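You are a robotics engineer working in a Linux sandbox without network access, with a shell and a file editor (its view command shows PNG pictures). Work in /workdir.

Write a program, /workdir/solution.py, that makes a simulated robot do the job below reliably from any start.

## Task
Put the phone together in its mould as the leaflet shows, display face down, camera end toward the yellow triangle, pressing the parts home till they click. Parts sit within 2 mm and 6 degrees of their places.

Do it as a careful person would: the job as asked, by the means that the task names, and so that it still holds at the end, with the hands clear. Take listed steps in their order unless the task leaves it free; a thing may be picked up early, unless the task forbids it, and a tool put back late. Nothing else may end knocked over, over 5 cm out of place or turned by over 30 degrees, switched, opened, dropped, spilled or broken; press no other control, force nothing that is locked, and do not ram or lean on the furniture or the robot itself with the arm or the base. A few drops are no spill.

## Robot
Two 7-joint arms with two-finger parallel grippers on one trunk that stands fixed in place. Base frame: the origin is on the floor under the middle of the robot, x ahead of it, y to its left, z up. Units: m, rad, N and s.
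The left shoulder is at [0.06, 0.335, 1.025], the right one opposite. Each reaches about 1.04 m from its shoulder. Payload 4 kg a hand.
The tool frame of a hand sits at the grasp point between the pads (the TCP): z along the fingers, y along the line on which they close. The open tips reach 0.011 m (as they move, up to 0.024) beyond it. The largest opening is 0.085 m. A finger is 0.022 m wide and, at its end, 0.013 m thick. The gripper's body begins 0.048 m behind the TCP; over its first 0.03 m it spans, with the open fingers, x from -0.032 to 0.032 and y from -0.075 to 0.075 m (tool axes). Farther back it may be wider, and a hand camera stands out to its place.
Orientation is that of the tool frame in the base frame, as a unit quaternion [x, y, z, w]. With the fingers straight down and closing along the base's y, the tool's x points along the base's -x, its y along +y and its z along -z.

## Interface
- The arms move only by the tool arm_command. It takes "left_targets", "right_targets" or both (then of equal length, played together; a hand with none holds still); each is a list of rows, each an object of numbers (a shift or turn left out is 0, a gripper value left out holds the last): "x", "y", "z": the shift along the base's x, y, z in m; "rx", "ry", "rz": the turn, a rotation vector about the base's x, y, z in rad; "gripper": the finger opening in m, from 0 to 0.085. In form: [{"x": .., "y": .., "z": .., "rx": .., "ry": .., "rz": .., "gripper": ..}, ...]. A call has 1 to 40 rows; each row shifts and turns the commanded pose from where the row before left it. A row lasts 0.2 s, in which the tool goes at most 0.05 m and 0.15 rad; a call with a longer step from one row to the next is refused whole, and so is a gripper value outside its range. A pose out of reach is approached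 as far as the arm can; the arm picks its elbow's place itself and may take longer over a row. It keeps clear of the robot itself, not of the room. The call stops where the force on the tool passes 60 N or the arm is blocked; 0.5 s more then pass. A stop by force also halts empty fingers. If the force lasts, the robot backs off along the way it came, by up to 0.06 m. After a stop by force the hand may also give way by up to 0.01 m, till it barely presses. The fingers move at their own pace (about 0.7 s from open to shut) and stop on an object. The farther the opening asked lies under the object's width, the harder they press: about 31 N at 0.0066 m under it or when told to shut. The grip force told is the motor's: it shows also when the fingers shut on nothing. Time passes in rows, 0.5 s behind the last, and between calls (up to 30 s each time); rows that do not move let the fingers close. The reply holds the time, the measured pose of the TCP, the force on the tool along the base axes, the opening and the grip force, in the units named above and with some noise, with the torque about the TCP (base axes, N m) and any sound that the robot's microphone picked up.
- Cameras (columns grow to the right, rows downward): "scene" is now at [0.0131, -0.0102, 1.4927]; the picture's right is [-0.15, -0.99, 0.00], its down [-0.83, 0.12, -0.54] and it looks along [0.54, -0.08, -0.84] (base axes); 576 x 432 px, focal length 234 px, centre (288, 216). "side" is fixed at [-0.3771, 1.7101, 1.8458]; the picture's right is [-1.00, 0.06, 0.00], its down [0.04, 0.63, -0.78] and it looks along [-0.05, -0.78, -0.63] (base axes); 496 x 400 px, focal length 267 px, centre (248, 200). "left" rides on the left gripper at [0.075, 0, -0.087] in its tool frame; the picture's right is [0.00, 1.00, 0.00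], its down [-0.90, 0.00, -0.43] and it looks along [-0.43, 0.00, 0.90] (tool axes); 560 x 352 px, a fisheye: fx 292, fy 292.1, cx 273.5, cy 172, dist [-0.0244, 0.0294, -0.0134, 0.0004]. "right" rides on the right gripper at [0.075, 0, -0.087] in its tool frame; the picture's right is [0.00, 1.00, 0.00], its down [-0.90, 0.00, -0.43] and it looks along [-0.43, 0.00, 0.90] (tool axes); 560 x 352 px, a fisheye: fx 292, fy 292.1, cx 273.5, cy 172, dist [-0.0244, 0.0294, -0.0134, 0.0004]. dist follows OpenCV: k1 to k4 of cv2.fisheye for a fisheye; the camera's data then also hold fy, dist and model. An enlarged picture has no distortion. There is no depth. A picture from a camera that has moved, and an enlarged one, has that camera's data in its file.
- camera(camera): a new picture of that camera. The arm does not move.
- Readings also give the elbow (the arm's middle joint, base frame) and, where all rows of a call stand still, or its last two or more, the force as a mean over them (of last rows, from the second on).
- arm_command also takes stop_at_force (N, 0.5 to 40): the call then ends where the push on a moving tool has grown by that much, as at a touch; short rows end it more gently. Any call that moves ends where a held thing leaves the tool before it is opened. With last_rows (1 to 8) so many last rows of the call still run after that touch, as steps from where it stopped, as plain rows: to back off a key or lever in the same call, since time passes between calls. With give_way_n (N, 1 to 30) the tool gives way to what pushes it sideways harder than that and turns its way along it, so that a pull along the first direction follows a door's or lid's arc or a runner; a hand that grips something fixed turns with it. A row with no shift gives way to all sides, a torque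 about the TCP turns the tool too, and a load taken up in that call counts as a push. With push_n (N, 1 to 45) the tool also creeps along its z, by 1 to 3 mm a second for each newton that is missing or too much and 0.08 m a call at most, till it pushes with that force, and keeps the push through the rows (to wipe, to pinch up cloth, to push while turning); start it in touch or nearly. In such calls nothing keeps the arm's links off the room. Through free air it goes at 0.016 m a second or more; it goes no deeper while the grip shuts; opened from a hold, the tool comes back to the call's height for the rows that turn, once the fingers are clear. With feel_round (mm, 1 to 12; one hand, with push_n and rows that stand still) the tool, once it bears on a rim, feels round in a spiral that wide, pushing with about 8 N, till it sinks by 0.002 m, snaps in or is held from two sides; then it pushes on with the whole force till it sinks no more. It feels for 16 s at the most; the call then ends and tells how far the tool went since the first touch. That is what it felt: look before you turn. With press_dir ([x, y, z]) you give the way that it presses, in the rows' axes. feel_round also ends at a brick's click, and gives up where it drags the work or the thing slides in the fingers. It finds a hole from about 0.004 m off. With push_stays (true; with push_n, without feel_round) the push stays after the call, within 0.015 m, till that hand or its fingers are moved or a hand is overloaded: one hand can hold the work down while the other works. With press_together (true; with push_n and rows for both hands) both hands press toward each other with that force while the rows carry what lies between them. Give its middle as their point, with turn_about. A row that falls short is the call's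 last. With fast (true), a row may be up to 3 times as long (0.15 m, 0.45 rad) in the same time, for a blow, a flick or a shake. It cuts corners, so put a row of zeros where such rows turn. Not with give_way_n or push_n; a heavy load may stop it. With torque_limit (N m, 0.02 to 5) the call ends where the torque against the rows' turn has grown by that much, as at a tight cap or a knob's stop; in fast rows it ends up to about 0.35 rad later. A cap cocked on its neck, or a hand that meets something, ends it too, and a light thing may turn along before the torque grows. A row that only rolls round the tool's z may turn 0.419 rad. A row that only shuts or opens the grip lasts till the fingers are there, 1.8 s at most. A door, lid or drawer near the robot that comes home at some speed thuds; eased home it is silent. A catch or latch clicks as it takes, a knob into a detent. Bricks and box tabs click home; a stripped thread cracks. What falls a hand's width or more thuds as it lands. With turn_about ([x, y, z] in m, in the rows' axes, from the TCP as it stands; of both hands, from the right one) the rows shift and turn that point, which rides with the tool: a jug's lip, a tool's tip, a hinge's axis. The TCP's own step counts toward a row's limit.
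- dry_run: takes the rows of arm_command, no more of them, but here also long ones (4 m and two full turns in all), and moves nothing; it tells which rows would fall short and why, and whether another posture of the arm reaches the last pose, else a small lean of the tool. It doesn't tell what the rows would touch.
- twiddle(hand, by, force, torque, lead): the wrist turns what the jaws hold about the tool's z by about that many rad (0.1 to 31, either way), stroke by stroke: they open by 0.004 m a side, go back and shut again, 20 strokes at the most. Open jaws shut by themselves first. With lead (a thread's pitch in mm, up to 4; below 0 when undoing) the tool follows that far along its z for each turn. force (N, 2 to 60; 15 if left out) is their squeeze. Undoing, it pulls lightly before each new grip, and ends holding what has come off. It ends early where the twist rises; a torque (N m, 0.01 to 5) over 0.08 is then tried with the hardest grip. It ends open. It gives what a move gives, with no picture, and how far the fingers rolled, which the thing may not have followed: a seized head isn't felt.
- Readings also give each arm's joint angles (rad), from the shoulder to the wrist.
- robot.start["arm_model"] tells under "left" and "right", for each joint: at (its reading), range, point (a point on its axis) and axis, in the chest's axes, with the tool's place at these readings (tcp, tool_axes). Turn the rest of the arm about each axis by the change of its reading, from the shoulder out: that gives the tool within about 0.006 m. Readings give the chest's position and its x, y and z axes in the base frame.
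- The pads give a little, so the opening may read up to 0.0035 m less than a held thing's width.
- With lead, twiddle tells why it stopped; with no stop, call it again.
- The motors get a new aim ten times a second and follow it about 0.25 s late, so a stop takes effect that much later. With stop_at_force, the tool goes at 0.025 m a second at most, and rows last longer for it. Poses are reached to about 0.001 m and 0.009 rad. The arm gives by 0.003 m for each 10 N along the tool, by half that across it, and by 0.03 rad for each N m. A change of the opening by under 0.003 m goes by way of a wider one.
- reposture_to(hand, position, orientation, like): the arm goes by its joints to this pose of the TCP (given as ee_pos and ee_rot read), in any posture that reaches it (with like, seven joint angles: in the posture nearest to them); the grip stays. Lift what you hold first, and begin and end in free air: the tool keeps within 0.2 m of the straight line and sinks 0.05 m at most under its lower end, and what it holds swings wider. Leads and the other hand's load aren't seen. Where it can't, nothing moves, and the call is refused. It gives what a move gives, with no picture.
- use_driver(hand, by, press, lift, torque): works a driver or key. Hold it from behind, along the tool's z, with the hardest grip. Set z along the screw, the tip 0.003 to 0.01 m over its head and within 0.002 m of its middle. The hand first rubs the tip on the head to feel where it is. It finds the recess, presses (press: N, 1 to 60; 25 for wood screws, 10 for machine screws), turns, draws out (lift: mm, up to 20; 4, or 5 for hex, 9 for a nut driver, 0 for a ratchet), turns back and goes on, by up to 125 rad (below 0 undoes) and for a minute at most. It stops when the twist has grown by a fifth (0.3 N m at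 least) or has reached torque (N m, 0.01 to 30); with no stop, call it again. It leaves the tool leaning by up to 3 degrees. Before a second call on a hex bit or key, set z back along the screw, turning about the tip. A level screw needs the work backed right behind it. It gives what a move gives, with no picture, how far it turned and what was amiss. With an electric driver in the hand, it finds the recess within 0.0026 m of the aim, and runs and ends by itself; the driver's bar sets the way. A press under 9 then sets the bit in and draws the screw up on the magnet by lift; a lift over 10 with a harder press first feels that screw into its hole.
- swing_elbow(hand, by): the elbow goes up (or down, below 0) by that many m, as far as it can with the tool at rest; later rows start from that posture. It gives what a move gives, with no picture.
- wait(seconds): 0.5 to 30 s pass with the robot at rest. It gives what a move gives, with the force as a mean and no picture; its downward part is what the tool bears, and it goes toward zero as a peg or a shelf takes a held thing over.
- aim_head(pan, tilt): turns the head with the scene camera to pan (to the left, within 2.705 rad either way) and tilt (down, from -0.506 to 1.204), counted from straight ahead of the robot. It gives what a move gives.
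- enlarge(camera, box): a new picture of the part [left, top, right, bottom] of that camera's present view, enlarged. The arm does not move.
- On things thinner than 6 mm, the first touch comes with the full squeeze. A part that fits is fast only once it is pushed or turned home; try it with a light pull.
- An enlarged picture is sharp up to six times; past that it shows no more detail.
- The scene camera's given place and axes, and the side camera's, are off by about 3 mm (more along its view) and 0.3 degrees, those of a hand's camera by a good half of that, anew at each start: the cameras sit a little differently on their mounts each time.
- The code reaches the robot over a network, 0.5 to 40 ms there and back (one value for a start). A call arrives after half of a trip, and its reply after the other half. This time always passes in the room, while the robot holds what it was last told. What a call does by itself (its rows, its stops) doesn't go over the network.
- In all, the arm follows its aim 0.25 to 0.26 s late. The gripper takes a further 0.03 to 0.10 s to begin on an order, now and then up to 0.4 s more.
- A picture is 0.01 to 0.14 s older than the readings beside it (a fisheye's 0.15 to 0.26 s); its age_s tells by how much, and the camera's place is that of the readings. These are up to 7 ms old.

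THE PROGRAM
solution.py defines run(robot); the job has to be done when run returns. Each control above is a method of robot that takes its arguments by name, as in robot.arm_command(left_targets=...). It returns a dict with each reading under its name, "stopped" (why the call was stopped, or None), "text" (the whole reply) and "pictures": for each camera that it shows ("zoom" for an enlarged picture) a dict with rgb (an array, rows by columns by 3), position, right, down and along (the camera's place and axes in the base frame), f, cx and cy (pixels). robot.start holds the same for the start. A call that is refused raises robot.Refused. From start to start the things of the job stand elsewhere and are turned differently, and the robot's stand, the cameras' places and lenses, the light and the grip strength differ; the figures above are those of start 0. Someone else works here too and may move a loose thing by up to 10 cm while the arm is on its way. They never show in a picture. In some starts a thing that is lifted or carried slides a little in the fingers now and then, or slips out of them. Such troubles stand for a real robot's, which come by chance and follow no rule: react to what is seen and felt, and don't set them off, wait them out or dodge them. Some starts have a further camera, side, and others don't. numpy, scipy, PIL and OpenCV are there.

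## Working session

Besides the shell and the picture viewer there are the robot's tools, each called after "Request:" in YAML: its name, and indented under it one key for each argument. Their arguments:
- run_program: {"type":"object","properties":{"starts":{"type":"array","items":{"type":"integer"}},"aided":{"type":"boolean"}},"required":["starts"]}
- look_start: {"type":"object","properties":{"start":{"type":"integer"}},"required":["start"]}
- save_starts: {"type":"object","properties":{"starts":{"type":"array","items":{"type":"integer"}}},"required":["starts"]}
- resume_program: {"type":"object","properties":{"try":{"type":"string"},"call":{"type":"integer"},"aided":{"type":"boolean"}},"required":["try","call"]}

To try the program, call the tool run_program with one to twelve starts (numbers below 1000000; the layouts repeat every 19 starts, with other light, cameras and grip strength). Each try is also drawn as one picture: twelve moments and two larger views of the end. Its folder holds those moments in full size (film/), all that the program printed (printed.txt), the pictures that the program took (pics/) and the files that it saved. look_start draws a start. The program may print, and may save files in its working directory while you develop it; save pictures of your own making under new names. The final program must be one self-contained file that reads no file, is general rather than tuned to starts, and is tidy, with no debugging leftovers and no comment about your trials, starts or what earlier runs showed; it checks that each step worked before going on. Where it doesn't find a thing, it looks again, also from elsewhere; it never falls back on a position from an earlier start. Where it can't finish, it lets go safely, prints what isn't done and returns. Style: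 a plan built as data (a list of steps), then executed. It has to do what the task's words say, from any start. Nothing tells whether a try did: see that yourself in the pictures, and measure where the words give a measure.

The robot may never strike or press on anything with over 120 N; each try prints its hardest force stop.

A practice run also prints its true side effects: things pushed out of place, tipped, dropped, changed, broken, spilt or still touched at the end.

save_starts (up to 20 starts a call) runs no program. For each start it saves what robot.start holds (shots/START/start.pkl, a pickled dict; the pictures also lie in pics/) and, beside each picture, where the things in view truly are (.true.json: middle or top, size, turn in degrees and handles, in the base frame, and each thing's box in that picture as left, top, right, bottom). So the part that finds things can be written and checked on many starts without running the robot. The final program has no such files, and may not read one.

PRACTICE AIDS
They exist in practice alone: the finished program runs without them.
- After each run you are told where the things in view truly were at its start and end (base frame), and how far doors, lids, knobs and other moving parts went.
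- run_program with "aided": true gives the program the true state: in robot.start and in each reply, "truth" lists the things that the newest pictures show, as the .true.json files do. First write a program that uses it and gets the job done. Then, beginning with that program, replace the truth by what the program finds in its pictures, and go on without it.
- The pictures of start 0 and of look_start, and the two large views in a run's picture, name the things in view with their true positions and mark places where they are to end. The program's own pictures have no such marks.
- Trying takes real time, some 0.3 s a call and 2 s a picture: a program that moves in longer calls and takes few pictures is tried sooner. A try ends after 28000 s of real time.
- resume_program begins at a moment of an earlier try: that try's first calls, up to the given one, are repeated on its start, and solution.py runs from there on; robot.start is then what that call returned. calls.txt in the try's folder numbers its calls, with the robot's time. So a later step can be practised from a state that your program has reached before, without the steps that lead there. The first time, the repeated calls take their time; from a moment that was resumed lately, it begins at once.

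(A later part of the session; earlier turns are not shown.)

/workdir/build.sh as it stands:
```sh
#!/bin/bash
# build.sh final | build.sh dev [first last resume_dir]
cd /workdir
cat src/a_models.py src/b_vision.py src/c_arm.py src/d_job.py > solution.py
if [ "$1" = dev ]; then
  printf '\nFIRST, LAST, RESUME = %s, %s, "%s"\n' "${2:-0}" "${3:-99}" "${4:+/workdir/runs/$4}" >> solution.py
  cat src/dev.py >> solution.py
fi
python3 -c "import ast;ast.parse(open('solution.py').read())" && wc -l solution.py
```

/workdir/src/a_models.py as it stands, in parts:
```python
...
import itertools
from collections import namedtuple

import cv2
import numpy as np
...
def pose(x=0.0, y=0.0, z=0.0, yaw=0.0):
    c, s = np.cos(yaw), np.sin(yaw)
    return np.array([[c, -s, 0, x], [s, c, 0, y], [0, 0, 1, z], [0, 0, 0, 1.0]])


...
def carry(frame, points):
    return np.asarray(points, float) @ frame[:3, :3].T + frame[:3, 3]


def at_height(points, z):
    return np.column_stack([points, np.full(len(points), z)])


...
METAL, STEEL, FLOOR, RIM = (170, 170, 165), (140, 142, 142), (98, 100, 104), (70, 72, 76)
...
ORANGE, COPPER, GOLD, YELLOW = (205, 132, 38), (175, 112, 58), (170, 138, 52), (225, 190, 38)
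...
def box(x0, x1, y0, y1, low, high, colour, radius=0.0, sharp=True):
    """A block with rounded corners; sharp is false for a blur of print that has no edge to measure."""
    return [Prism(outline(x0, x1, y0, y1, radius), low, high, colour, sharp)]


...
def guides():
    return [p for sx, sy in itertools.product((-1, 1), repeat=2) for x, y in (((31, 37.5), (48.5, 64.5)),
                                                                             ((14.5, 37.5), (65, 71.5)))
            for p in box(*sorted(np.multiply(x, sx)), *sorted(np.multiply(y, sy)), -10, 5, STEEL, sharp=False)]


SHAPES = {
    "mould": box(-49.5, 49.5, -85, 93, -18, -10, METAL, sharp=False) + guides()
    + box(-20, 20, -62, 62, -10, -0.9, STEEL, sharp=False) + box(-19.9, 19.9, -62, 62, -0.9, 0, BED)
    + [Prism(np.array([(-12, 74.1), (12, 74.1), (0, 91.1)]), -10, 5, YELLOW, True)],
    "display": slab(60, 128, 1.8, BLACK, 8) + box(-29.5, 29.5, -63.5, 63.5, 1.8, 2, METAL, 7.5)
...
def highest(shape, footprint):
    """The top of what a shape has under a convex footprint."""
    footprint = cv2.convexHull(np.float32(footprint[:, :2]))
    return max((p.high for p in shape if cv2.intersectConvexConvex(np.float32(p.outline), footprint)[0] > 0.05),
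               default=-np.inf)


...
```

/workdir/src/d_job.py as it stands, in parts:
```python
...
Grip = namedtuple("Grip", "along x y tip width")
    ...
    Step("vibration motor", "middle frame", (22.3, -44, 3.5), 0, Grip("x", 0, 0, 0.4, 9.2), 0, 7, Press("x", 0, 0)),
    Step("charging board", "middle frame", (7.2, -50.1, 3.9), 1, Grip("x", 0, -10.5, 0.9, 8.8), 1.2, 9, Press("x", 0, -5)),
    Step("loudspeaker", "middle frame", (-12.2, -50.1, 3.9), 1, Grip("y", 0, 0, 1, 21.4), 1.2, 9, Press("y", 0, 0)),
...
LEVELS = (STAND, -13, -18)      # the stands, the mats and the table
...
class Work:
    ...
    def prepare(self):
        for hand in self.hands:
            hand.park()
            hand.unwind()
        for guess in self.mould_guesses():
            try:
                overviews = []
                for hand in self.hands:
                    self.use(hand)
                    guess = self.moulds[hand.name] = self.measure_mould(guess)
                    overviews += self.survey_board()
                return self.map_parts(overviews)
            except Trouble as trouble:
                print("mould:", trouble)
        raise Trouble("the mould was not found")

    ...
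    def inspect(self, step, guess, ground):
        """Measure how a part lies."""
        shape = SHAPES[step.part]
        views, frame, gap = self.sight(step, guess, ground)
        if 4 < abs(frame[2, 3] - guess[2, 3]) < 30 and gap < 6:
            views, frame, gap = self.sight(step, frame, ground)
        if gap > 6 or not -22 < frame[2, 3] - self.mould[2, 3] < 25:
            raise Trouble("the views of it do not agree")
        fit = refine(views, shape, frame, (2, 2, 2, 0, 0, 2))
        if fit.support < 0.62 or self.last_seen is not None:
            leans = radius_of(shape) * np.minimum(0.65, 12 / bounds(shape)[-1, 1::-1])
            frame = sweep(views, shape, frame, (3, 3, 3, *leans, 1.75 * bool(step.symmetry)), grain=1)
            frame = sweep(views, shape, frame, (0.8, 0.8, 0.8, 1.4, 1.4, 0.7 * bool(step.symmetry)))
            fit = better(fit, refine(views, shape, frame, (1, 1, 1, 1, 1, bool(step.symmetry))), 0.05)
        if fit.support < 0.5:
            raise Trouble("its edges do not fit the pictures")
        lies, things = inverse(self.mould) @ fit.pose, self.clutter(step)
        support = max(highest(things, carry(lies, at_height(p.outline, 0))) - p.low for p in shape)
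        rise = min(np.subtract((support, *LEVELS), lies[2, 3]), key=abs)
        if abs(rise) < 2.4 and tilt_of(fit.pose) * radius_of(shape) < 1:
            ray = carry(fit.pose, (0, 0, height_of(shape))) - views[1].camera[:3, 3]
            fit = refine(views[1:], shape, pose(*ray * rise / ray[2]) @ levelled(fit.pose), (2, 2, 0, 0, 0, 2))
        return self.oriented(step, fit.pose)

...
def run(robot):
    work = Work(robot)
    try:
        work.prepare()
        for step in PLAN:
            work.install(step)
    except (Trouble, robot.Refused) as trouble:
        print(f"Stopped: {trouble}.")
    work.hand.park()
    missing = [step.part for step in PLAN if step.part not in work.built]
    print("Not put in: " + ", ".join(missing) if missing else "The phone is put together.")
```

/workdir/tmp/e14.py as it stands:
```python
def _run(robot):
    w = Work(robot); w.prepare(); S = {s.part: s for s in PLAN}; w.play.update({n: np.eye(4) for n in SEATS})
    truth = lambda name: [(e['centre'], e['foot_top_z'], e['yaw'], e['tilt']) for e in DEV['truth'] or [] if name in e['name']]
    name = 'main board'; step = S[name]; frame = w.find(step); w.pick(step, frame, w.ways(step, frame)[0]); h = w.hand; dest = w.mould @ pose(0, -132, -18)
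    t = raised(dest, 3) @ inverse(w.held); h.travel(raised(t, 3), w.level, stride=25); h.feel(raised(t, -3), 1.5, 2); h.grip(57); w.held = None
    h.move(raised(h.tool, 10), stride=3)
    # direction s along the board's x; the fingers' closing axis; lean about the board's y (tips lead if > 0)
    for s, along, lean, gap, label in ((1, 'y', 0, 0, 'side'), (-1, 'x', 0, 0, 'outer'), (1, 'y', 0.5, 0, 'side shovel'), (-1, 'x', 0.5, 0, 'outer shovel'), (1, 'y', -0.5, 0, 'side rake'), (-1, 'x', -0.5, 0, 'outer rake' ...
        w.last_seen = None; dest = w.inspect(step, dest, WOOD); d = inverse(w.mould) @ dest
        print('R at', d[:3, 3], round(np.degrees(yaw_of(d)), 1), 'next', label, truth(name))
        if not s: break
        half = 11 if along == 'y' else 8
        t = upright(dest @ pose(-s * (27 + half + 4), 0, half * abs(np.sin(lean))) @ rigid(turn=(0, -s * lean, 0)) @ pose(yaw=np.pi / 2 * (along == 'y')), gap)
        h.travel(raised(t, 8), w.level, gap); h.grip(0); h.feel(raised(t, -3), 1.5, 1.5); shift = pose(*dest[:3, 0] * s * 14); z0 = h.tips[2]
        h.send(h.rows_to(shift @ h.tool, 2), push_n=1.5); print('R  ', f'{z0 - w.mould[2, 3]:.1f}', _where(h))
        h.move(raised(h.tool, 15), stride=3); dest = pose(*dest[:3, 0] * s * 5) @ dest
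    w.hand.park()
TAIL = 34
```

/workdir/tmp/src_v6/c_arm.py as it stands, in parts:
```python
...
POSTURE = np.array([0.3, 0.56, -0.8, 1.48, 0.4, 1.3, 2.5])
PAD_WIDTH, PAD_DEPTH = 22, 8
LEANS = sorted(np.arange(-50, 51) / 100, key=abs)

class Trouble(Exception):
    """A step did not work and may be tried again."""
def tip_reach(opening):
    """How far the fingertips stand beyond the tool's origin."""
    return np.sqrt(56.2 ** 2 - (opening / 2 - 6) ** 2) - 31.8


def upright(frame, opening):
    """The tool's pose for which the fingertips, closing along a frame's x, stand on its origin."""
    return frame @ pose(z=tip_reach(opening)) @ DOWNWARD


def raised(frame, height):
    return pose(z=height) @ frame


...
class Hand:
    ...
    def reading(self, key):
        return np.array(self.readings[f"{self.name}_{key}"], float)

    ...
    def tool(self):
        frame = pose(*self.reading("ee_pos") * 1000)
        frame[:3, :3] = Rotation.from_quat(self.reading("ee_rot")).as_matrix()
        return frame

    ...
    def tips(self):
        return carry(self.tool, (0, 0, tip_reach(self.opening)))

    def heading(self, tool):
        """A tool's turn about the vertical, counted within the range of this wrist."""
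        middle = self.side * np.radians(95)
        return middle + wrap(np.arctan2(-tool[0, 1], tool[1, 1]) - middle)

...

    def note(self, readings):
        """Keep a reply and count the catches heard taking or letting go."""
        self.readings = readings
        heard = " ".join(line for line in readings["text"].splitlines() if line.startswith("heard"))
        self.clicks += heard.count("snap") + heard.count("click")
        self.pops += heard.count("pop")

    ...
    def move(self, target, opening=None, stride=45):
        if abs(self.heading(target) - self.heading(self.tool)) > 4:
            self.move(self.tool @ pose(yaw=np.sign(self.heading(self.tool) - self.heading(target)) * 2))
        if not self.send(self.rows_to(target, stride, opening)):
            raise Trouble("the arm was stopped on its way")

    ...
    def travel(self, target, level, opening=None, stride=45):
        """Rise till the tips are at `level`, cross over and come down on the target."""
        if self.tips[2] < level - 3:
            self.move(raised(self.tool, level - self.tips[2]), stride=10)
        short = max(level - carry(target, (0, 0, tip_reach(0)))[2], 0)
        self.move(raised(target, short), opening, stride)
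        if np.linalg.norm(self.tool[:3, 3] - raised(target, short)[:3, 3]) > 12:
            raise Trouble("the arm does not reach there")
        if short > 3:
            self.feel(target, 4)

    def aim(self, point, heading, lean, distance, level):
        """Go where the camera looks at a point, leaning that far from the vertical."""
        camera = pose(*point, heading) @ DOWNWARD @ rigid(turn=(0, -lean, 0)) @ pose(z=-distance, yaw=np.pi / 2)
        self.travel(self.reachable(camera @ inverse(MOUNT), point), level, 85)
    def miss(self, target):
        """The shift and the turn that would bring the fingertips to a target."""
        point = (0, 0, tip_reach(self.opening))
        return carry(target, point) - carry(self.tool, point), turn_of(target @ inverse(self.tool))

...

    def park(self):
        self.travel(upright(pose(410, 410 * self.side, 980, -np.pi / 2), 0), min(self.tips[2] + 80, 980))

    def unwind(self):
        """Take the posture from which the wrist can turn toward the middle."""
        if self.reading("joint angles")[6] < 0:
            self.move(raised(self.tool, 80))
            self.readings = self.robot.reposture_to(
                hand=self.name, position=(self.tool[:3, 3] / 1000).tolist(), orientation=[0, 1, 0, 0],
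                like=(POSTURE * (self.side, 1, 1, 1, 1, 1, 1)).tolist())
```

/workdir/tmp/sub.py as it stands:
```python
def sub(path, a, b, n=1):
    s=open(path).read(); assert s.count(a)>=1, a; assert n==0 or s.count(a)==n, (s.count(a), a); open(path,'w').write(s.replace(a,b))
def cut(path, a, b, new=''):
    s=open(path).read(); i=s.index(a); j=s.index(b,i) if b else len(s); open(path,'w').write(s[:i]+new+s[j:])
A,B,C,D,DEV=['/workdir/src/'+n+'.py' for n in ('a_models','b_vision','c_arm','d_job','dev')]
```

```bash
cd /workdir; cp -r src tmp/src_v7; cat > tmp/p1.py <<'EOF'
from sub import *
sub(C, '''        if self.tips[2] < level - 3:
            self.move(raised(self.tool, level - self.tips[2]), stride=10)
        short = max(level - carry(target, (0, 0, tip_reach(0)))[2], 0)
        self.move(raised(target, short), opening, stride)
        if np.linalg.norm(self.tool[:3, 3] - raised(target, short)[:3, 3]) > 12:
            raise Trouble("the arm does not reach there")
        if short > 3:
''', '''        if self.tips[2] < level - 3:
            self.move(raised(self.tool, level - self.tips[2]), stride=10)
        short = max(level - carry(target, (0, 0, tip_reach(0)))[2], 0)
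        self.move(raised(target, short), opening, stride)
        if not self.is_at(raised(target, short)):
            self.unwind()
            self.move(raised(target, short + 80), opening, stride)
            self.move(raised(target, short), opening, 10)
        if not self.is_at(raised(target, short)):
            raise Trouble("the arm does not reach there")
        if short > 3:
''')
sub(C, '''    def note(self, readings):''', '''    def is_at(self, target):
        shift, turn = self.miss(target)
        return np.linalg.norm(shift) < 12 and np.linalg.norm(turn) < 0.1

    def note(self, readings):''')
cut(C, '    def park(self):', None, '''    def park(self):
        """Rise and go aside, out of the other hand's way."""
        self.move(raised(self.tool, np.clip(PARKING[2] - self.tips[2], 0, 80)), stride=10)
        self.move(upright(pose(*PARKING * (1, self.side, 1), 0.6 * self.side - np.pi / 2), 0))

    def unwind(self):
        """Park in the posture from which the arm can follow the hand all over its side of the bench."""
        self.park()
        like = POSTURE * (self.side, 1, 1, 1, 1, 1, 1)
        like[6] -= self.side * self.heading(self.tool)
        with suppress(self.robot.Refused):
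            self.note(self.robot.reposture_to(hand=self.name, position=self.reading("ee_pos").tolist(),
                                              orientation=self.reading("ee_rot").tolist(), like=like.tolist()))

''')
sub(C, 'PAD_WIDTH, PAD_DEPTH = 22, 8\n', 'PARKING = np.array([410, 410, 980])\nPAD_WIDTH, PAD_DEPTH = 22, 8\n')
sub(A, 'from collections import namedtuple\n', 'from collections import namedtuple\nfrom contextlib import suppress\n')
sub(D, '''            hand.park()
            hand.unwind()
''', '''            hand.unwind()
''')
sub(D, 'Grip("x", 0, -10.5, 0.9, 8.8)', 'Grip("x", 0, -10.5, 0.6, 8.8)')
sub(A, 'box(-49.5, 49.5, -85, 93, -18, -10, METAL, sharp=False)', 'box(-49.5, 49.5, -85, 93, -18, -10.8, METAL, sharp=False)')
sub(A, '*sorted(np.multiply(y, sy)), -10, 5, STEEL', '*sorted(np.multiply(y, sy)), -10.8, 5, STEEL')
sub(A, 'box(-20, 20, -62, 62, -10, -0.9, STEEL', 'box(-20, 20, -62, 62, -10.8, -0.9, STEEL')
sub(A, '(0, 91.1)]), -10, 5, YELLOW', '(0, 91.1)]), -10.8, 5, YELLOW')
sub(D, '''    work.hand.park()
    missing''', '''    with suppress(Trouble):
        work.hand.park()
    missing''')
EOF
cd tmp && python3 p1.py; cd ..; grep -n "charging" runs/043_start23/log.txt | cut -c1-170 | head -60; for r in 036_start12 034_start2; do grep "== done" runs/$r/log.txt | tr '\n' ';'; echo; done
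```

```text
71:    ov26 locate charging board s=0.54 at [81.03 79.27 -5.  ] deg [-0.   -0.    7.51] moved [-0.17 -0.61 -0.  ]
518:    ov199 locate charging board s=0.08 at [30.46 40.92 -5.  ] deg [  0.    -0.   -43.69] moved [-0.05  0.3   0.  ]
539:    ov209 locate charging board s=0.21 at [25.08 44.9   6.35] deg [-0.  -0.  92.6] moved [ 0.02 -0.09  0.  ]
689:== 9 charging board (call 950)
690:    ov269 locate charging board s=0.64 at [80.67 79.92 -5.  ] deg [ 0.   -0.    7.33] moved [-0.38 -0.12 -0.  ]
692:    ov270 locate charging board s=0.88 at [80.77 79.8  -5.  ] deg [-0.   -0.    8.29] moved [ 0.09 -0.14 -0.  ]
695:    ov271 inspect charging board s=0.77 at [80.75 80.02 -5.37] deg [-0.   -0.    8.17] moved [ 0.01  0.02 -0.04]
696:    ov272 inspect charging board s=0.88 at [80.77 79.8  -5.  ] deg [-0.   -0.    8.29] moved [-0.01  0.   -0.  ]
697:  SEEN [('charging board', array([81., 79., -3.]), -82.0, 0, [0.753, 0.757])]
702:charging board: the fingers did not close on it
704:    ov273 locate charging board s=0.73 at [81.28 80.11 -5.  ] deg [ 0.   -0.    7.82] moved [-0.26 -0.05 -0.  ]
706:    ov274 locate charging board s=0.84 at [81.11 80.23 -5.  ] deg [-0.   -0.    8.71] moved [-0.15 -0.26 -0.  ]
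709:    ov275 inspect charging board s=0.78 at [81.15 80.   -4.65] deg [-0.   -0.    8.45] moved [ 0.01  0.03 -0.08]
710:    ov276 inspect charging board s=0.77 at [81.2  80.01 -4.68] deg [-0.32 -1.33  8.46] moved [ 0.06  0.04 -0.32]
711:    ov277 inspect charging board s=0.85 at [81.11 80.23 -5.  ] deg [-0.   -0.    8.71] moved [-0.01  0.02 -0.  ]
712:  SEEN [('charging board', array([82., 80., -3.]), -81.0, 0, [0.753, 0.757])]
716:    ov278 in_hand charging board s=0.81 at [81.18 80.82 25.  ] deg [ 0.04 -0.43  8.72] moved [-0.4   0.02 -0.  ]
717:    ov279 in_hand charging board s=0.80 at [81.14 80.82 25.  ] deg [ 0.03 -0.34  8.72] moved [-0.04  0.01 -0.  ]
719:DROP charging board [30.52  4.36 22.92]
720:charging board: forced drop
722:    ov280 locate charging board s=0.47 at [35.39 16.16 -5.  ] deg [-0.   -0.    8.98] moved [ 0.08 -0.54 -0.  ]
724:    ov281 locate charging board s=0.68 at [37.22 14.51 -5.  ] deg [-0.   -0.    9.46] moved [-0.23 -0.03 -0.  ]
739:    ov288 locate charging board s=0.62 at [ 36.9  18.  -10.4] deg [-0.   -0.    8.75] moved [ 0.18 -0.06 -0.  ]
741:    ov289 locate charging board s=0.91 at [ 37.21  17.88 -10.4 ] deg [-0.   -0.    9.08] moved [-0.11 -0.17 -0.  ]
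744:    ov290 inspect charging board s=0.75 at [ 37.17  18.21 -11.02] deg [-0.   -0.    9.05] moved [ 0.   -0.07  0.07]
745:    ov291 inspect charging board s=0.75 at [ 37.18  18.25 -11.13] deg [ 0.03 -0.8   8.93] moved [ 0.02 -0.03 -0.04]
746:    ov292 inspect charging board s=0.94 at [ 37.01  19.33 -13.  ] deg [ 0.   -0.    9.05] moved [ 0.   -0.03  0.  ]
747:  SEEN [('charging board', array([38., 18., -9.]), -81.0, 0, [0.747, 0.751])]
758:charging board: the fingers did not close on it
760:    ov293 locate charging board s=0.48 at [35.3  16.12 -5.  ] deg [-0.   -0.    8.97] moved [-0.05 -0.3  -0.  ]
762:    ov294 locate charging board s=0.62 at [37.36 14.4  -5.  ] deg [-0.   -0.    9.38] moved [-0.01  0.26 -0.  ]
777:    ov301 locate charging board s=0.58 at [ 37.12  18.01 -11.04] deg [-0.   -0.    8.76] moved [-0.08  0.23 -0.  ]
779:    ov302 locate charging board s=0.91 at [ 37.02  18.15 -11.04] deg [-0.   -0.    9.08] moved [-0.08 -0.25 -0.  ]
782:    ov303 inspect charging board s=0.73 at [ 37.05  17.94 -10.74] deg [-0.   -0.    9.04] moved [-0.01 -0.01 -0.04]
783:    ov304 inspect charging board s=0.73 at [ 37.05  17.96 -10.81] deg [-0.38 -0.7   8.96] moved [ 0.    0.01 -0.12]
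784:    ov305 inspect charging board s=0.93 at [ 36.82  19.23 -13.  ] deg [ 0.   -0.    9.17] moved [ 0.   -0.01  0.  ]
785:  SEEN [('charging board', array([38., 18., -9.]), -81.0, 0, [0.747, 0.751])]
790:charging board: the fingers did not close on it
792:    ov306 locate charging board s=0.52 at [35.2  16.05 -5.  ] deg [-0.    0.    9.02] moved [ 0.05  0.11 -0.  ]
794:    ov307 locate charging board s=0.61 at [37.45 14.37 -5.  ] deg [-0.   -0.    9.37] moved [-0.23  0.01 -0.  ]
809:    ov314 locate charging board s=0.60 at [ 37.51  18.13 -11.16] deg [-0.   -0.    8.85] moved [ 0.22 -0.15 -0.  ]
811:    ov315 locate charging board s=0.93 at [ 37.17  18.15 -11.16] deg [-0.   -0.    9.13] moved [ 0.08 -0.05 -0.  ]
814:    ov316 inspect charging board s=0.77 at [ 37.22  17.95 -10.78] deg [-0.   -0.    9.12] moved [ 0.01  0.15 -0.25]
815:    ov317 inspect charging board s=0.77 at [ 37.27  17.91 -10.72] deg [-0.34 -1.38  8.95] moved [-0.02  0.78 -1.35]
816:    ov318 inspect charging board s=0.94 at [ 37.    19.19 -13.  ] deg [ 0.   -0.    9.11] moved [-0.01 -0.05  0.  ]
817:  SEEN [('charging board', array([38., 18., -9.]), -81.0, 0, [0.747, 0.751])]
822:charging board: the fingers did not close on it
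824:    ov319 locate charging board s=0.52 at [35.2  15.94 -5.  ] deg [-0. -0.  9.] moved [-0.15 -0.32 -0.  ]
826:    ov320 locate charging board s=0.59 at [37.87 14.15 -5.  ] deg [-0.   -0.    9.64] moved [ 0.17 -0.17 -0.  ]
841:    ov327 locate charging board s=0.66 at [ 37.61  18.29 -11.92] deg [ 0.   -0.    9.13] moved [ 0.28 -0.   -0.  ]
843:    ov328 locate charging board s=0.93 at [ 37.1   18.73 -11.92] deg [ 0.   -0.    9.11] moved [-0.02 -0.01  0.  ]
846:    ov329 inspect charging board s=0.75 at [ 37.24  17.95 -10.64] deg [ 0.   -0.    9.14] moved [-0.03  0.02 -0.1 ]
847:    ov330 inspect charging board s=0.75 at [ 37.24  17.95 -10.65] deg [-0.6  -0.27  9.07] moved [-0.02  0.03 -0.11]
848:    ov331 inspect charging board s=0.93 at [ 36.98  19.35 -13.  ] deg [ 0.   -0.    9.15] moved [0.03 0.01 0.  ]
849:  SEEN [('charging board', array([38., 18., -9.]), -81.0, 0, [0.747, 0.751])]
854:charging board: the fingers did not close on it
856:    ov332 locate charging board s=0.52 at [35.62 16.17 -5.  ] deg [-0.   -0.    8.87] moved [-0.12 -0.19 -0.  ]
858:    ov333 locate charging board s=0.65 at [37.5 14.3 -5. ] deg [-0.  -0.   9.5] moved [-0.2  -0.25 -0.  ]
873:    ov340 locate charging board s=0.62 at [ 37.08  17.67 -10.62] deg [-0.   -0.    8.72] moved [ 0.17 -0.31 -0.  ]
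875:    ov341 locate charging board s=0.91 at [ 37.06  18.17 -10.62] deg [-0.   -0.    9.14] moved [-0.07  0.09 -0.  ]
== done display calls 54 real 64s;== done middle frame calls 55 real 74s;== done selfie camera calls 58 real 79s;== done earpiece calls 112 real 160s;== done main board calls 56 real 96s;== done wide camera calls 60 real 106s;== done main camera calls 103 real 170s;== done board cover calls 49 real 75s;== done vibration motor calls 120 real 188s;== done charging board calls 105 real 190s;== done loudspeaker calls 56 real 109s;== done port cover calls 46 real 83s;== done battery calls 66 real 133s;== done link cable calls 53 real 78s;== done back calls 60 real 116s;== done lens cover calls 76 real 137s;
== done display calls 53 real 89s;== done middle frame calls 51 real 82s;== done selfie camera calls 47 real 79s;== done earpiece calls 82 real 111s;== done main board calls 46 real 65s;== done wide camera calls 55 real 87s;== done main camera calls 40 real 77s;== done board cover calls 48 real 88s;== done vibration motor calls 57 real 95s;== done charging board calls 53 real 96s;== done loudspeaker calls 50 real 84s;== done port cover calls 40 real 76s;== done battery calls 51 real 103s;== done link cable calls 53 real 82s;== done back calls 53 real 97s;== done lens cover calls 47 real 79s;
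```

```bash
cd /workdir; cat > tmp/p2.py <<'EOF'
from sub import *
sub(D, '''        support = max(highest(things, carry(lies, at_height(p.outline, 0))) - p.low for p in shape)
        rise = min(np.subtract((support, *LEVELS), lies[2, 3]), key=abs)
''', '''        rise = max(highest([thing for thing in things if thing.high < lies[2, 3] + p.low + 2.4],
                           carry(lies, at_height(p.outline, 0))) - p.low for p in shape) - lies[2, 3]
        if rise < -2.4:
            rise = min(np.subtract(LEVELS, lies[2, 3]), key=abs)
''')
EOF
cd tmp && python3 p2.py; cd ..; ./build.sh dev
```

```text
1483 solution.py
```

Request:
run_program:
  starts: [22,24,25,26]

```text
start 22: the program ran to its end; ended at 1066 s after 915 calls; force stops 0; side effects: none; picture: runs/046_start22/film.png
truly, at the start (base frame, m): cleaned display middle [0.425, 0.136, 0.754], turned -91.0 degrees; earpiece middle [0.43, -0.262, 0.755], turned -90.0 degrees; selfie camera middle [0.478, -0.262, 0.755], turned -90.0 degrees; vibration motor middle [0.526, -0.262, 0.755], turned -90.0 degrees; middle frame middle [0.424, 0.046, 0.755], turned -91.0 degrees; main board middle [0.535, 0.135, 0.754], turned -91.0 degrees; board cover middle [0.534, 0.045, 0.754], turned -91.0 degrees; small battery middle [0.609, 0.134, 0.755], turned -91.0 degrees; link cable middle [0.608, 0.044, 0.755], turned -91.0 degrees; phone back middle [0.473, -0.172, 0.756], turned -90.0 degrees; charging board middle [0.593, -0.159, 0.755], turned -90.0 degrees; main camera middle [0.594, -0.217, 0.755], turned -90.0 degrees; wide camera middle [0.594, -0.275, 0.755], turned -90.0 degrees; loudspeaker middle [0.657, -0.159, 0.755], turned -90.0 degrees; port cover middle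 [0.658, -0.217, 0.755], turned -90.0 degrees; lens cover middle [0.658, -0.275, 0.754], turned -90.0 degrees
truly, at the end (base frame, m): cleaned display middle [0.505, -0.065, 0.759], turned -90.0 degrees; earpiece middle [0.561, -0.065, 0.764], turned -90.0 degrees; selfie camera middle [0.561, -0.079, 0.764], turned -90.0 degrees; vibration motor middle [0.461, -0.088, 0.764], turned -88.0 degrees; middle frame middle [0.505, -0.065, 0.762], turned -90.0 degrees; main board middle [0.541, -0.065, 0.763], turned -90.0 degrees; board cover middle [0.545, -0.08, 0.765], turned -90.0 degrees; small battery middle [0.497, -0.065, 0.764], turned -90.0 degrees; link cable middle [0.497, -0.075, 0.765], turned -90.0 degrees; phone back middle [0.505, -0.065, 0.765], turned -90.0 degrees; charging board middle [0.455, -0.073, 0.764], turned -91.0 degrees; main camera middle [0.544, -0.047, 0.765], turned -90.0 degrees; wide camera middle [0.543, -0.061, 0.765], turned -90.0 degrees; loudspeaker middle [0.455, -0.053, 0.764], turned -90.0 degrees; port cover middle [0.45, -0.072, 0.765], turned -91.0 degrees; lens cover middle [0.544, -0.053, 0.77], turned -90.0 degrees
The phone is put together.
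== done lens cover calls 57 real 167s

start 24: the program ran to its end; ended at 1310 s after 1107 calls; force stops 0; side effects: none; picture: runs/046_start24/film.png
truly, at the start (base frame, m): cleaned display middle [0.495, 0.145, 0.754], turned -95.0 degrees; earpiece middle [0.437, -0.269, 0.755], turned -93.0 degrees; selfie camera middle [0.485, -0.271, 0.755], turned -93.0 degrees; vibration motor middle [0.533, -0.274, 0.755], turned -93.0 degrees; middle frame middle [0.486, 0.056, 0.755], turned -95.0 degrees; main board middle [0.604, 0.135, 0.754], turned -95.0 degrees; board cover middle [0.596, 0.045, 0.754], turned -95.0 degrees; small battery middle [0.678, 0.128, 0.755], turned -95.0 degrees; link cable middle [0.67, 0.038, 0.755], turned -95.0 degrees; phone back middle [0.485, -0.181, 0.756], turned -93.0 degrees; charging board middle [0.606, -0.174, 0.755], turned -93.0 degrees; main camera middle [0.603, -0.232, 0.755], turned -93.0 degrees; wide camera middle [0.6, -0.29, 0.755], turned -93.0 degrees; loudspeaker middle [0.67, -0.177, 0.755], turned -93.0 degrees; port cover middle [0.667, -0.235, 0.755], turned -93.0 degrees; lens cover middle [0.664, -0.293, 0.754], turned -93.0 degrees
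truly, at the end (base frame, m): cleaned display middle [0.555, -0.065, 0.759], turned -90.0 degrees; earpiece middle [0.611, -0.065, 0.764], turned -89.0 degrees; selfie camera middle [0.611, -0.079, 0.764], turned -90.0 degrees; vibration motor middle [0.511, -0.087, 0.764], turned -97.0 degrees; middle frame middle [0.555, -0.065, 0.762], turned -90.0 degrees; main board middle [0.592, -0.065, 0.763], turned -90.0 degrees; board cover middle [0.595, -0.08, 0.765], turned -90.0 degrees; small battery middle [0.548, -0.065, 0.764], turned -90.0 degrees; link cable middle [0.547, -0.074, 0.765], turned -91.0 degrees; phone back middle [0.555, -0.065, 0.765], turned -90.0 degrees; charging board middle [0.505, -0.073, 0.764], turned -89.0 degrees; main camera middle [0.594, -0.046, 0.765], turned -91.0 degrees; wide camera middle [0.594, -0.06, 0.765], turned -90.0 degrees; loudspeaker middle [0.505, -0.053, 0.764], turned -90.0 degrees; port cover middle [0.501, -0.073, 0.765], turned -89.0 degrees; lens cover middle [0.594, -0.053, 0.77], turned -90.0 degrees
back: the views of it do not agree
The phone is put together.
== done lens cover calls 59 real 165s

start 25: the program ran to its end; ended at 1165 s after 1023 calls; force stops 0; side effects: none; picture: runs/046_start25/film.png
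truly, at the start (base frame, m): cleaned display middle [0.433, 0.298, 0.754], turned -90.0 degrees; earpiece middle [0.415, -0.118, 0.755], turned -92.0 degrees; selfie camera middle [0.463, -0.119, 0.755], turned -92.0 degrees; vibration motor middle [0.511, -0.12, 0.755], turned -92.0 degrees; middle frame middle [0.433, 0.208, 0.755], turned -90.0 degrees; main board middle [0.543, 0.298, 0.754], turned -90.0 degrees; board cover middle [0.543, 0.208, 0.754], turned -90.0 degrees; small battery middle [0.617, 0.298, 0.755], turned -90.0 degrees; link cable middle [0.617, 0.208, 0.755], turned -90.0 degrees; phone back middle [0.461, -0.029, 0.756], turned -92.0 degrees; charging board middle [0.581, -0.019, 0.755], turned -92.0 degrees; main camera middle [0.58, -0.077, 0.755], turned -92.0 degrees; wide camera middle [0.578, -0.135, 0.755], turned -92.0 degrees; loudspeaker middle [0.645, -0.021, 0.755], turned -92.0 degrees; port cover middle [0.644, -0.079, 0.755], turned -92.0 degrees; lens cover middle [0.642, -0.137, 0.754], turned -92.0 degrees
truly, at the end (base frame, m): cleaned display middle [0.505, 0.085, 0.759], turned -90.0 degrees; earpiece middle [0.561, 0.085, 0.764], turned -90.0 degrees; selfie camera middle [0.561, 0.07, 0.764], turned -90.0 degrees; vibration motor middle [0.461, 0.063, 0.764], turned -90.0 degrees; middle frame middle [0.505, 0.085, 0.762], turned -90.0 degrees; main board middle [0.542, 0.085, 0.763], turned -90.0 degrees; board cover middle [0.546, 0.07, 0.765], turned -90.0 degrees; small battery middle [0.498, 0.085, 0.764], turned -90.0 degrees; link cable middle [0.498, 0.075, 0.765], turned -90.0 degrees; phone back middle [0.505, 0.085, 0.765], turned -90.0 degrees; charging board middle [0.455, 0.078, 0.764],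 turned -92.0 degrees; main camera middle [0.544, 0.103, 0.765], turned -90.0 degrees; wide camera middle [0.544, 0.09, 0.765], turned -89.0 degrees; loudspeaker middle [0.455, 0.097, 0.764], turned -90.0 degrees; port cover middle [0.451, 0.078, 0.765], turned -88.0 degrees; lens cover middle [0.544, 0.097, 0.77], turned -91.0 degrees
The phone is put together.
== done lens cover calls 54 real 161s

start 26: the program ran to its end; ended at 1251 s after 1078 calls; force stops 0; side effects: none; picture: runs/046_start26/film.png
truly, at the start (base frame, m): cleaned display middle [0.443, 0.275, 0.754], turned -93.0 degrees; earpiece middle [0.38, -0.107, 0.755], turned -91.0 degrees; selfie camera middle [0.428, -0.108, 0.755], turned -91.0 degrees; vibration motor middle [0.476, -0.11, 0.755], turned -91.0 degrees; middle frame middle [0.438, 0.185, 0.755], turned -93.0 degrees; main board middle [0.553, 0.269, 0.754], turned -93.0 degrees; board cover middle [0.548, 0.179, 0.754], turned -93.0 degrees; small battery middle [0.627, 0.265, 0.755], turned -93.0 degrees; link cable middle [0.622, 0.175, 0.755], turned -93.0 degrees; phone back middle [0.426, -0.018, 0.756], turned -91.0 degrees; charging board middle [0.546, -0.008, 0.755], turned -91.0 degrees; main camera middle [0.545, -0.066, 0.755], turned -91.0 degrees; wide camera middle [0.543, -0.124, 0.755], turned -91.0 degrees; loudspeaker middle [0.61, -0.01, 0.755], turned -91.0 degrees; port cover middle [0.609, -0.068, 0.755], turned -91.0 degrees; lens cover middle [0.607, -0.126, 0.754], turned -91.0 degrees
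truly, at the end (base frame, m): cleaned display middle [0.505, 0.085, 0.759], turned -90.0 degrees; earpiece middle [0.561, 0.085, 0.764], turned -90.0 degrees; selfie camera middle [0.561, 0.07, 0.764], turned -90.0 degrees; vibration motor middle [0.461, 0.063, 0.764], turned -89.0 degrees; middle frame middle [0.505, 0.085, 0.762], turned -90.0 degrees; main board middle [0.542, 0.085, 0.763], turned -91.0 degrees; board cover middle [0.545, 0.07, 0.765], turned -91.0 degrees; small battery middle [0.498, 0.085, 0.764], turned -90.0 degrees; link cable middle [0.497, 0.075, 0.765], turned -91.0 degrees; phone back middle [0.505, 0.085, 0.765], turned -90.0 degrees; charging board middle [0.455, 0.078, 0.764], turned -91.0 degrees; main camera middle [0.544, 0.103, 0.765], turned -91.0 degrees; wide camera middle [0.544, 0.09, 0.765], turned -91.0 degrees; loudspeaker middle [0.455, 0.097, 0.764], turned -90.0 degrees; port cover middle [0.451, 0.078, 0.765], turned -90.0 degrees; lens cover middle [0.544, 0.097, 0.77], turned -90.0 degrees
battery: it slipped out of the fingers
back: the views of it do not agree
The phone is put together.
== done lens cover calls 65 real 194s
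```

View /workdir/runs/046_start26/film.png

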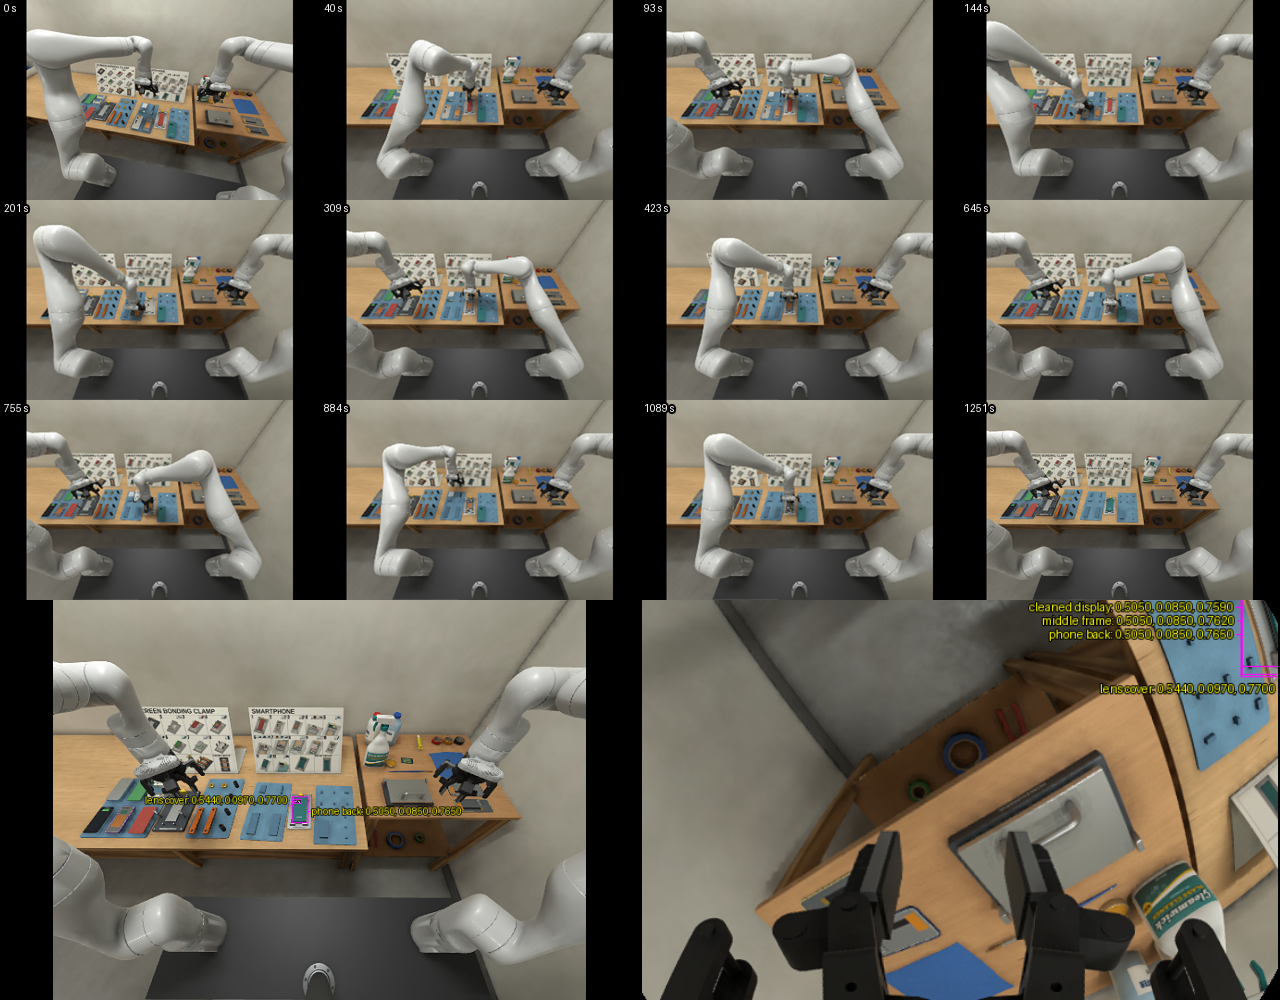

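```bash
cd /workdir; cp -r src tmp/src_v8; for r in 22 24 25 26; do echo "--- $r"; grep "== done" runs/046_start$r/log.txt | awk '{printf "%s ", $(NF-2)}'; echo; grep -v "^ \|^==" runs/046_start$r/log.txt; grep -c CENTRED runs/046_start$r/log.txt; done; for r in 24 26; do awk '/== 14 back/,/WAYS/' runs/046_start$r/log.txt | cut -c1-200; done
```

```text
--- 22
44 58 46 55 53 48 47 52 62 41 44 44 47 76 48 57 
The phone is put together.
0
--- 24
53 54 106 63 61 55 44 84 61 41 53 53 60 104 61 59 
back: the views of it do not agree
The phone is put together.
2
--- 25
52 58 55 48 65 71 44 50 46 55 46 69 64 105 50 54 
The phone is put together.
1
--- 26
50 50 74 65 47 53 50 51 48 62 58 70 82 102 58 65 
battery: it slipped out of the fingers
back: the views of it do not agree
The phone is put together.
2
== 14 back (call 985)
    ov230 locate back s=0.04 at [124.6  -65.21  -5.  ] deg [-0.    0.   11.89] moved [ 0.06 -0.01 -0.  ]
      score 0.51
    ov231 locate back s=0.04 at [134.42 -63.01  -5.  ] deg [-0.    0.   20.45] moved [0.57 0.16 0.  ]
      score 0.42
    ov232 locate mould s=0.01 at [136.71 -65.3   -5.  ] deg [-0.   0.  97.9] moved [-0.01 -0.   -0.  ]
      score 0.12
    ov233 locate display s=0.04 at [135.93 -61.64  -5.  ] deg [-0.    0.   87.56] moved [-0.51  0.35 -0.  ]
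      score 0.11
    ov234 locate middle frame s=0.01 at [138.79 -59.1   -5.  ] deg [  -0.     -0.   -156.61] moved [-0.65  0.08 -0.  ]
      score 0.05
      tri z -17.3 gap 8.9
back: the views of it do not agree
    likeliest [(0.53, (120, -68)), (0.49, (111, -68)), (0.45, (109, -68)), (0.45, (107, -76)), (0.34, (117, -68))] 1s
    ov235 locate back s=0.46 at [116.3  -69.46  -5.  ] deg [-0.    0.   -2.41] moved [-0.3 -0.8 -0. ]
      score 0.61
    ov236 locate back s=0.64 at [116.23 -70.22  -5.  ] deg [-0.  -0.  -2.3] moved [-2.21 -0.31 -0.  ]
      score 0.56
    ov237 locate mould s=0.01 at [114.42 -67.79  -5.  ] deg [ -0.     0.   118.09] moved [-0.09 -0.48 -0.  ]
      score 0.13
    ov238 locate display s=0.01 at [119.81 -66.5   -5.  ] deg [-0.    0.   97.15] moved [0.   0.17 0.  ]
      score 0.18
    ov239 locate middle frame s=0.11 at [119.89 -70.24  -5.  ] deg [ -0.     0.   177.39] moved [ 0.08  0.02 -0.  ]
      score 0.08
      tri z -6.1 gap 0.5
    ov240 inspect back s=0.54 at [116.27 -69.61  -5.66] deg [-0.    0.   -2.45] moved [ 0.02 -0.06  0.46]
    ov241 inspect back s=0.55 at [116.28 -69.61  -5.61] deg [-0.1   0.11 -2.43] moved [ 0.03 -0.06  0.11]
    ov242 inspect back s=0.66 at [116.04 -70.41  -5.  ] deg [-0.    0.   -2.62] moved [-0.2  -0.41  0.  ]
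  [1005] ways(0): WAYS 4.2 b4.9 x [ 0  0  2 60] tilt 0.00 | 3.0 b8.9 x [ 0.  0. -2. 60.] tilt 0.00 | 3.0 b8.9 x [ 0.  3. -2. 60.] tilt 0.00
== 14 back (call 953)
    ov241 locate back s=0.04 at [110.92 -75.96  -5.  ] deg [-0.    0.   10.44] moved [-0.62 -0.68 -0.  ]
      score 0.52
    ov242 locate back s=0.78 at [103.64 -78.51  -5.  ] deg [-0.   -0.   -1.14] moved [-1.96 -0.56 -0.  ]
      score 0.47
    ov243 locate mould s=0.00 at [101.35 -80.75  -5.  ] deg [ -0.    -0.   -72.68] moved [-0.05  0.    0.  ]
      score 0.12
    ov244 locate display s=0.01 at [100.39 -82.34  -5.  ] deg [ -0.     0.   112.32] moved [ 0.14 -0.    0.  ]
      score 0.18
    ov245 locate middle frame s=0.15 at [106.37 -77.97  -5.  ] deg [  0.    0.  178.6] moved [-0.18 -0.11  0.  ]
      score 0.06
      tri z 4.0 gap 6.3
back: the views of it do not agree
    likeliest [(0.54, (107, -77)), (0.48, (98, -77)), (0.44, (96, -77)), (0.43, (96, -82)), (0.35, (105, -77))] 1s
    ov246 locate back s=0.42 at [103.39 -78.45  -5.  ] deg [-0.    0.   -1.21] moved [ 0.32 -0.22 -0.  ]
      score 0.64
    ov247 locate back s=0.61 at [103.48 -78.57  -5.  ] deg [-0.    0.   -1.11] moved [-2.05 -0.41 -0.  ]
      score 0.60
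    ov248 locate mould s=0.00 at [101.21 -80.86  -5.  ] deg [ -0.    -0.   -89.33] moved [0. 0. 0.]
      score 0.10
    ov249 locate display s=0.00 at [107.56 -74.74  -5.  ] deg [ -0.    0.  102.3] moved [ 0.   -0.36 -0.  ]
      score 0.15
    ov250 locate middle frame s=0.12 at [107.29 -78.62  -5.  ] deg [ -0.     0.   178.58] moved [-0.07  0.06 -0.  ]
      score 0.06
      tri z -5.3 gap 0.0
    ov251 inspect back s=0.63 at [103.47 -78.2   -5.64] deg [-0.    0.   -1.31] moved [-0.02  0.18 -0.32]
    ov252 inspect back s=0.67 at [103.45 -78.25  -5.52] deg [-0.16  0.35 -1.29] moved [-0.04  0.13 -0.21]
    ov253 inspect back s=0.68 at [103.29 -79.    -5.  ] deg [ 0.    0.   -1.48] moved [-0.16 -0.41  0.  ]
  [973] ways(0): WAYS 4.2 b4.9 x [ 0  0  2 60] tilt 0.00 | 3.0 b8.9 x [ 0.  0. -2. 60.] tilt 0.00 | 3.0 b8.9 x [ 0. -3. -2. 60.] tilt 0.00
```

```bash
cd /workdir; cat tmp/ov.py; grep -n "locate back" runs/046_start2[2456]/log.txt | head -30 | cut -c1-170; rm -f tmp/m.png; python3 tmp/ov.py 046_start24 230 231 235 236 240 242
```

```text
import sys,cv2,glob,numpy as np
d=glob.glob(f'/workdir/runs/{int(sys.argv[1]):03d}_*')[0]; ids=[]
for a in sys.argv[2:]:
    ids+=list(range(int(a.split('-')[0]),int(a.split('-')[-1])+1))
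ims=[cv2.imread(f'{d}/ov{i:03d}.jpg') for i in ids]; ims=[i for i in ims if i is not None]
n=min(4,len(ims))
while len(ims)%n: ims.append(ims[0]*0)
cv2.imwrite('/workdir/tmp/m.png',np.vstack([np.hstack(ims[i:i+n]) for i in range(0,len(ims),n)]))
runs/046_start22/log.txt:86:    ov31 locate back s=0.71 at [107.   -31.81  -5.  ] deg [-0.   -0.    0.38] moved [-0.26  0.05 -0.  ]
runs/046_start22/log.txt:572:    ov223 locate back s=0.45 at [107.07 -31.53  -5.  ] deg [0.   0.   0.22] moved [-0.39 -0.   -0.  ]
runs/046_start22/log.txt:574:    ov224 locate back s=0.68 at [106.63 -31.79  -5.  ] deg [-0.   -0.    0.41] moved [-0.71 -0.19 -0.  ]
runs/046_start24/log.txt:86:    ov31 locate back s=0.04 at [132.03 -59.62  -5.  ] deg [-0.    0.   20.32] moved [0.22 0.25 0.  ]
runs/046_start24/log.txt:604:    ov230 locate back s=0.04 at [124.6  -65.21  -5.  ] deg [-0.    0.   11.89] moved [ 0.06 -0.01 -0.  ]
runs/046_start24/log.txt:606:    ov231 locate back s=0.04 at [134.42 -63.01  -5.  ] deg [-0.    0.   20.45] moved [0.57 0.16 0.  ]
runs/046_start24/log.txt:617:    ov235 locate back s=0.46 at [116.3  -69.46  -5.  ] deg [-0.    0.   -2.41] moved [-0.3 -0.8 -0. ]
runs/046_start24/log.txt:619:    ov236 locate back s=0.64 at [116.23 -70.22  -5.  ] deg [-0.  -0.  -2.3] moved [-2.21 -0.31 -0.  ]
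runs/046_start25/log.txt:86:    ov31 locate back s=0.81 at [113.87 -43.68  -5.  ] deg [-0.   -0.   -1.41] moved [-1.52 -0.09 -0.  ]
runs/046_start25/log.txt:597:    ov234 locate back s=0.57 at [114.18 -43.58  -5.  ] deg [-0.    0.   -1.45] moved [-0.04 -0.16 -0.  ]
runs/046_start25/log.txt:599:    ov235 locate back s=0.78 at [113.97 -43.65  -5.  ] deg [-0.    0.   -1.38] moved [-3.66 -0.88 -0.  ]
runs/046_start26/log.txt:86:    ov31 locate back s=0.04 at [118.84 -67.67  -5.  ] deg [-0.    0.   19.81] moved [-0.13 -0.13 -0.  ]
runs/046_start26/log.txt:623:    ov241 locate back s=0.04 at [110.92 -75.96  -5.  ] deg [-0.    0.   10.44] moved [-0.62 -0.68 -0.  ]
runs/046_start26/log.txt:625:    ov242 locate back s=0.78 at [103.64 -78.51  -5.  ] deg [-0.   -0.   -1.14] moved [-1.96 -0.56 -0.  ]
runs/046_start26/log.txt:636:    ov246 locate back s=0.42 at [103.39 -78.45  -5.  ] deg [-0.    0.   -1.21] moved [ 0.32 -0.22 -0.  ]
runs/046_start26/log.txt:638:    ov247 locate back s=0.61 at [103.48 -78.57  -5.  ] deg [-0.    0.   -1.11] moved [-2.05 -0.41 -0.  ]Traceback (most recent call last):
  File "/workdir/tmp/ov.py", line 2, in <module>
    d=glob.glob(f'/workdir/runs/{int(sys.argv[1]):03d}_*')[0]; ids=[]
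                                 ~~~^^^^^^^^^^^^^
ValueError: invalid literal for int() with base 10: '046_start24'
```

View /workdir/tmp/m.png

```text
The path /workdir/tmp/m.png does not exist. Please provide a valid path.
```

```bash
cd /workdir; sed -i "s#^d=glob.glob(.*\[0\]; ids#d=glob.glob(f'/workdir/runs/{sys.argv[1].zfill(3)}*')[0]; ids#" tmp/ov.py; rm -f tmp/m.png; python3 tmp/ov.py 046_start24 31 230 231 235 236 240 242 255; cat tmp/lv.py; cat tmp/lg.py
```

```text
import sys,pickle,glob,time
exec(''.join(open(f'/workdir/src/{n}.py').read() for n in ('a_models','b_vision','c_arm','d_job')))
np.set_printoptions(precision=2,suppress=True,linewidth=200)
_t=open('/workdir/tmp/tv.py').read(); exec(_t[_t.index('def overlay'):_t.index('ALIAS')])
def rundir(r): return glob.glob(f'/workdir/runs/{int(r):03d}_*')[0]
def views(r): return {m['call']:m for m in pickle.load(open(rundir(r)+'/views.pkl','rb'))}
def state(r,k): return pickle.load(open(rundir(r)+f'/state{k}.pkl','rb'))
def load(r,m,mount=None):
    rgb=cv2.imread(rundir(r)+f"/v{m['call']:04d}.png")[:,:,::-1]
    v=View(dict(rgb=rgb,f=m['f'],cx=m['cx'],cy=m['cy']),m['camera'] if mount is None else m['tool']@mount,m['tool']); v.rgb=rgb; v.meta=m
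    if m['tool'] is not None:
        for sign,(hw,near,far,back) in itertools.product((-1,1),((11,0,8,0),(12,0,18,8),(20,14,60,16))):
            v.hide(list(itertools.product((-hw,hw),sign*(m['w']/2+np.array([near,far])),tip_reach(m['w'])-np.array([back,back+42]))),m['tool'])
    return v
def ortho(v,frame,z,box,ppm,grid=True,gain=1):
    xs=np.arange(box[0],box[1],1/ppm); ys=np.arange(box[3],box[2],-1/ppm)
    P=np.stack(np.broadcast_arrays(xs[None],ys[:,None],z),-1); px=v.project(P,frame).astype(np.float32)
    im=cv2.remap(np.ascontiguousarray(v.rgb[:,:,::-1]),px,None,cv2.INTER_CUBIC); im=np.clip(im*float(gain),0,255).astype(np.uint8)
    if grid:
        for x in range(int(np.ceil(box[0])),int(box[1])+1):
            u=int(round((x-box[0])*ppm)); cv2.line(im,(u,0),(u,10 if x%5==0 else 4),(0,255,255))
            if x%5==0: cv2.putText(im,str(x),(u-8,22),0,0.4,(0,255,255))
        for y in range(int(np.ceil(box[2])),int(box[3])+1):
            u=int(round((box[3]-y)*ppm)); cv2.line(im,(0,u),(10 if y%5==0 else 4,u),(0,255,255))
            if y%5==0: cv2.putText(im,str(y),(12,u+4),0,0.4,(0,255,255))
    return im
import sys,re,glob
# lg.py RUN [first_step last_step] [keys regex]
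d=sorted(glob.glob(f'/workdir/runs/{sys.argv[1].zfill(3)}*'))
a,b=(int(sys.argv[2]),int(sys.argv[3])) if len(sys.argv)>3 else (-1,99)
keys=sys.argv[4] if len(sys.argv)>4 else r'^\S|heard|bear|LIES|drop_of|stopped|rub'
for dd in d:
    print('#',dd); k=-1
    for l in open(dd+'/log.txt'):
        m=re.match(r'== (\d+) ',l)
        if m: k=int(m.group(1))
        if a<=k<=b and re.search(keys,l):
            l=re.sub(r' F=.*','',l.rstrip()); l=re.sub(r'deg \[ ?-?0\. +-?0\. ','d[',l); l=re.sub(r' +',' ',l); l=l.replace('arm_command ','').replace('; the commanded pose is now the measured one','')
            if 'bear' in l: l=re.sub(r' w=.*','',l)
            print(l[:190])
```

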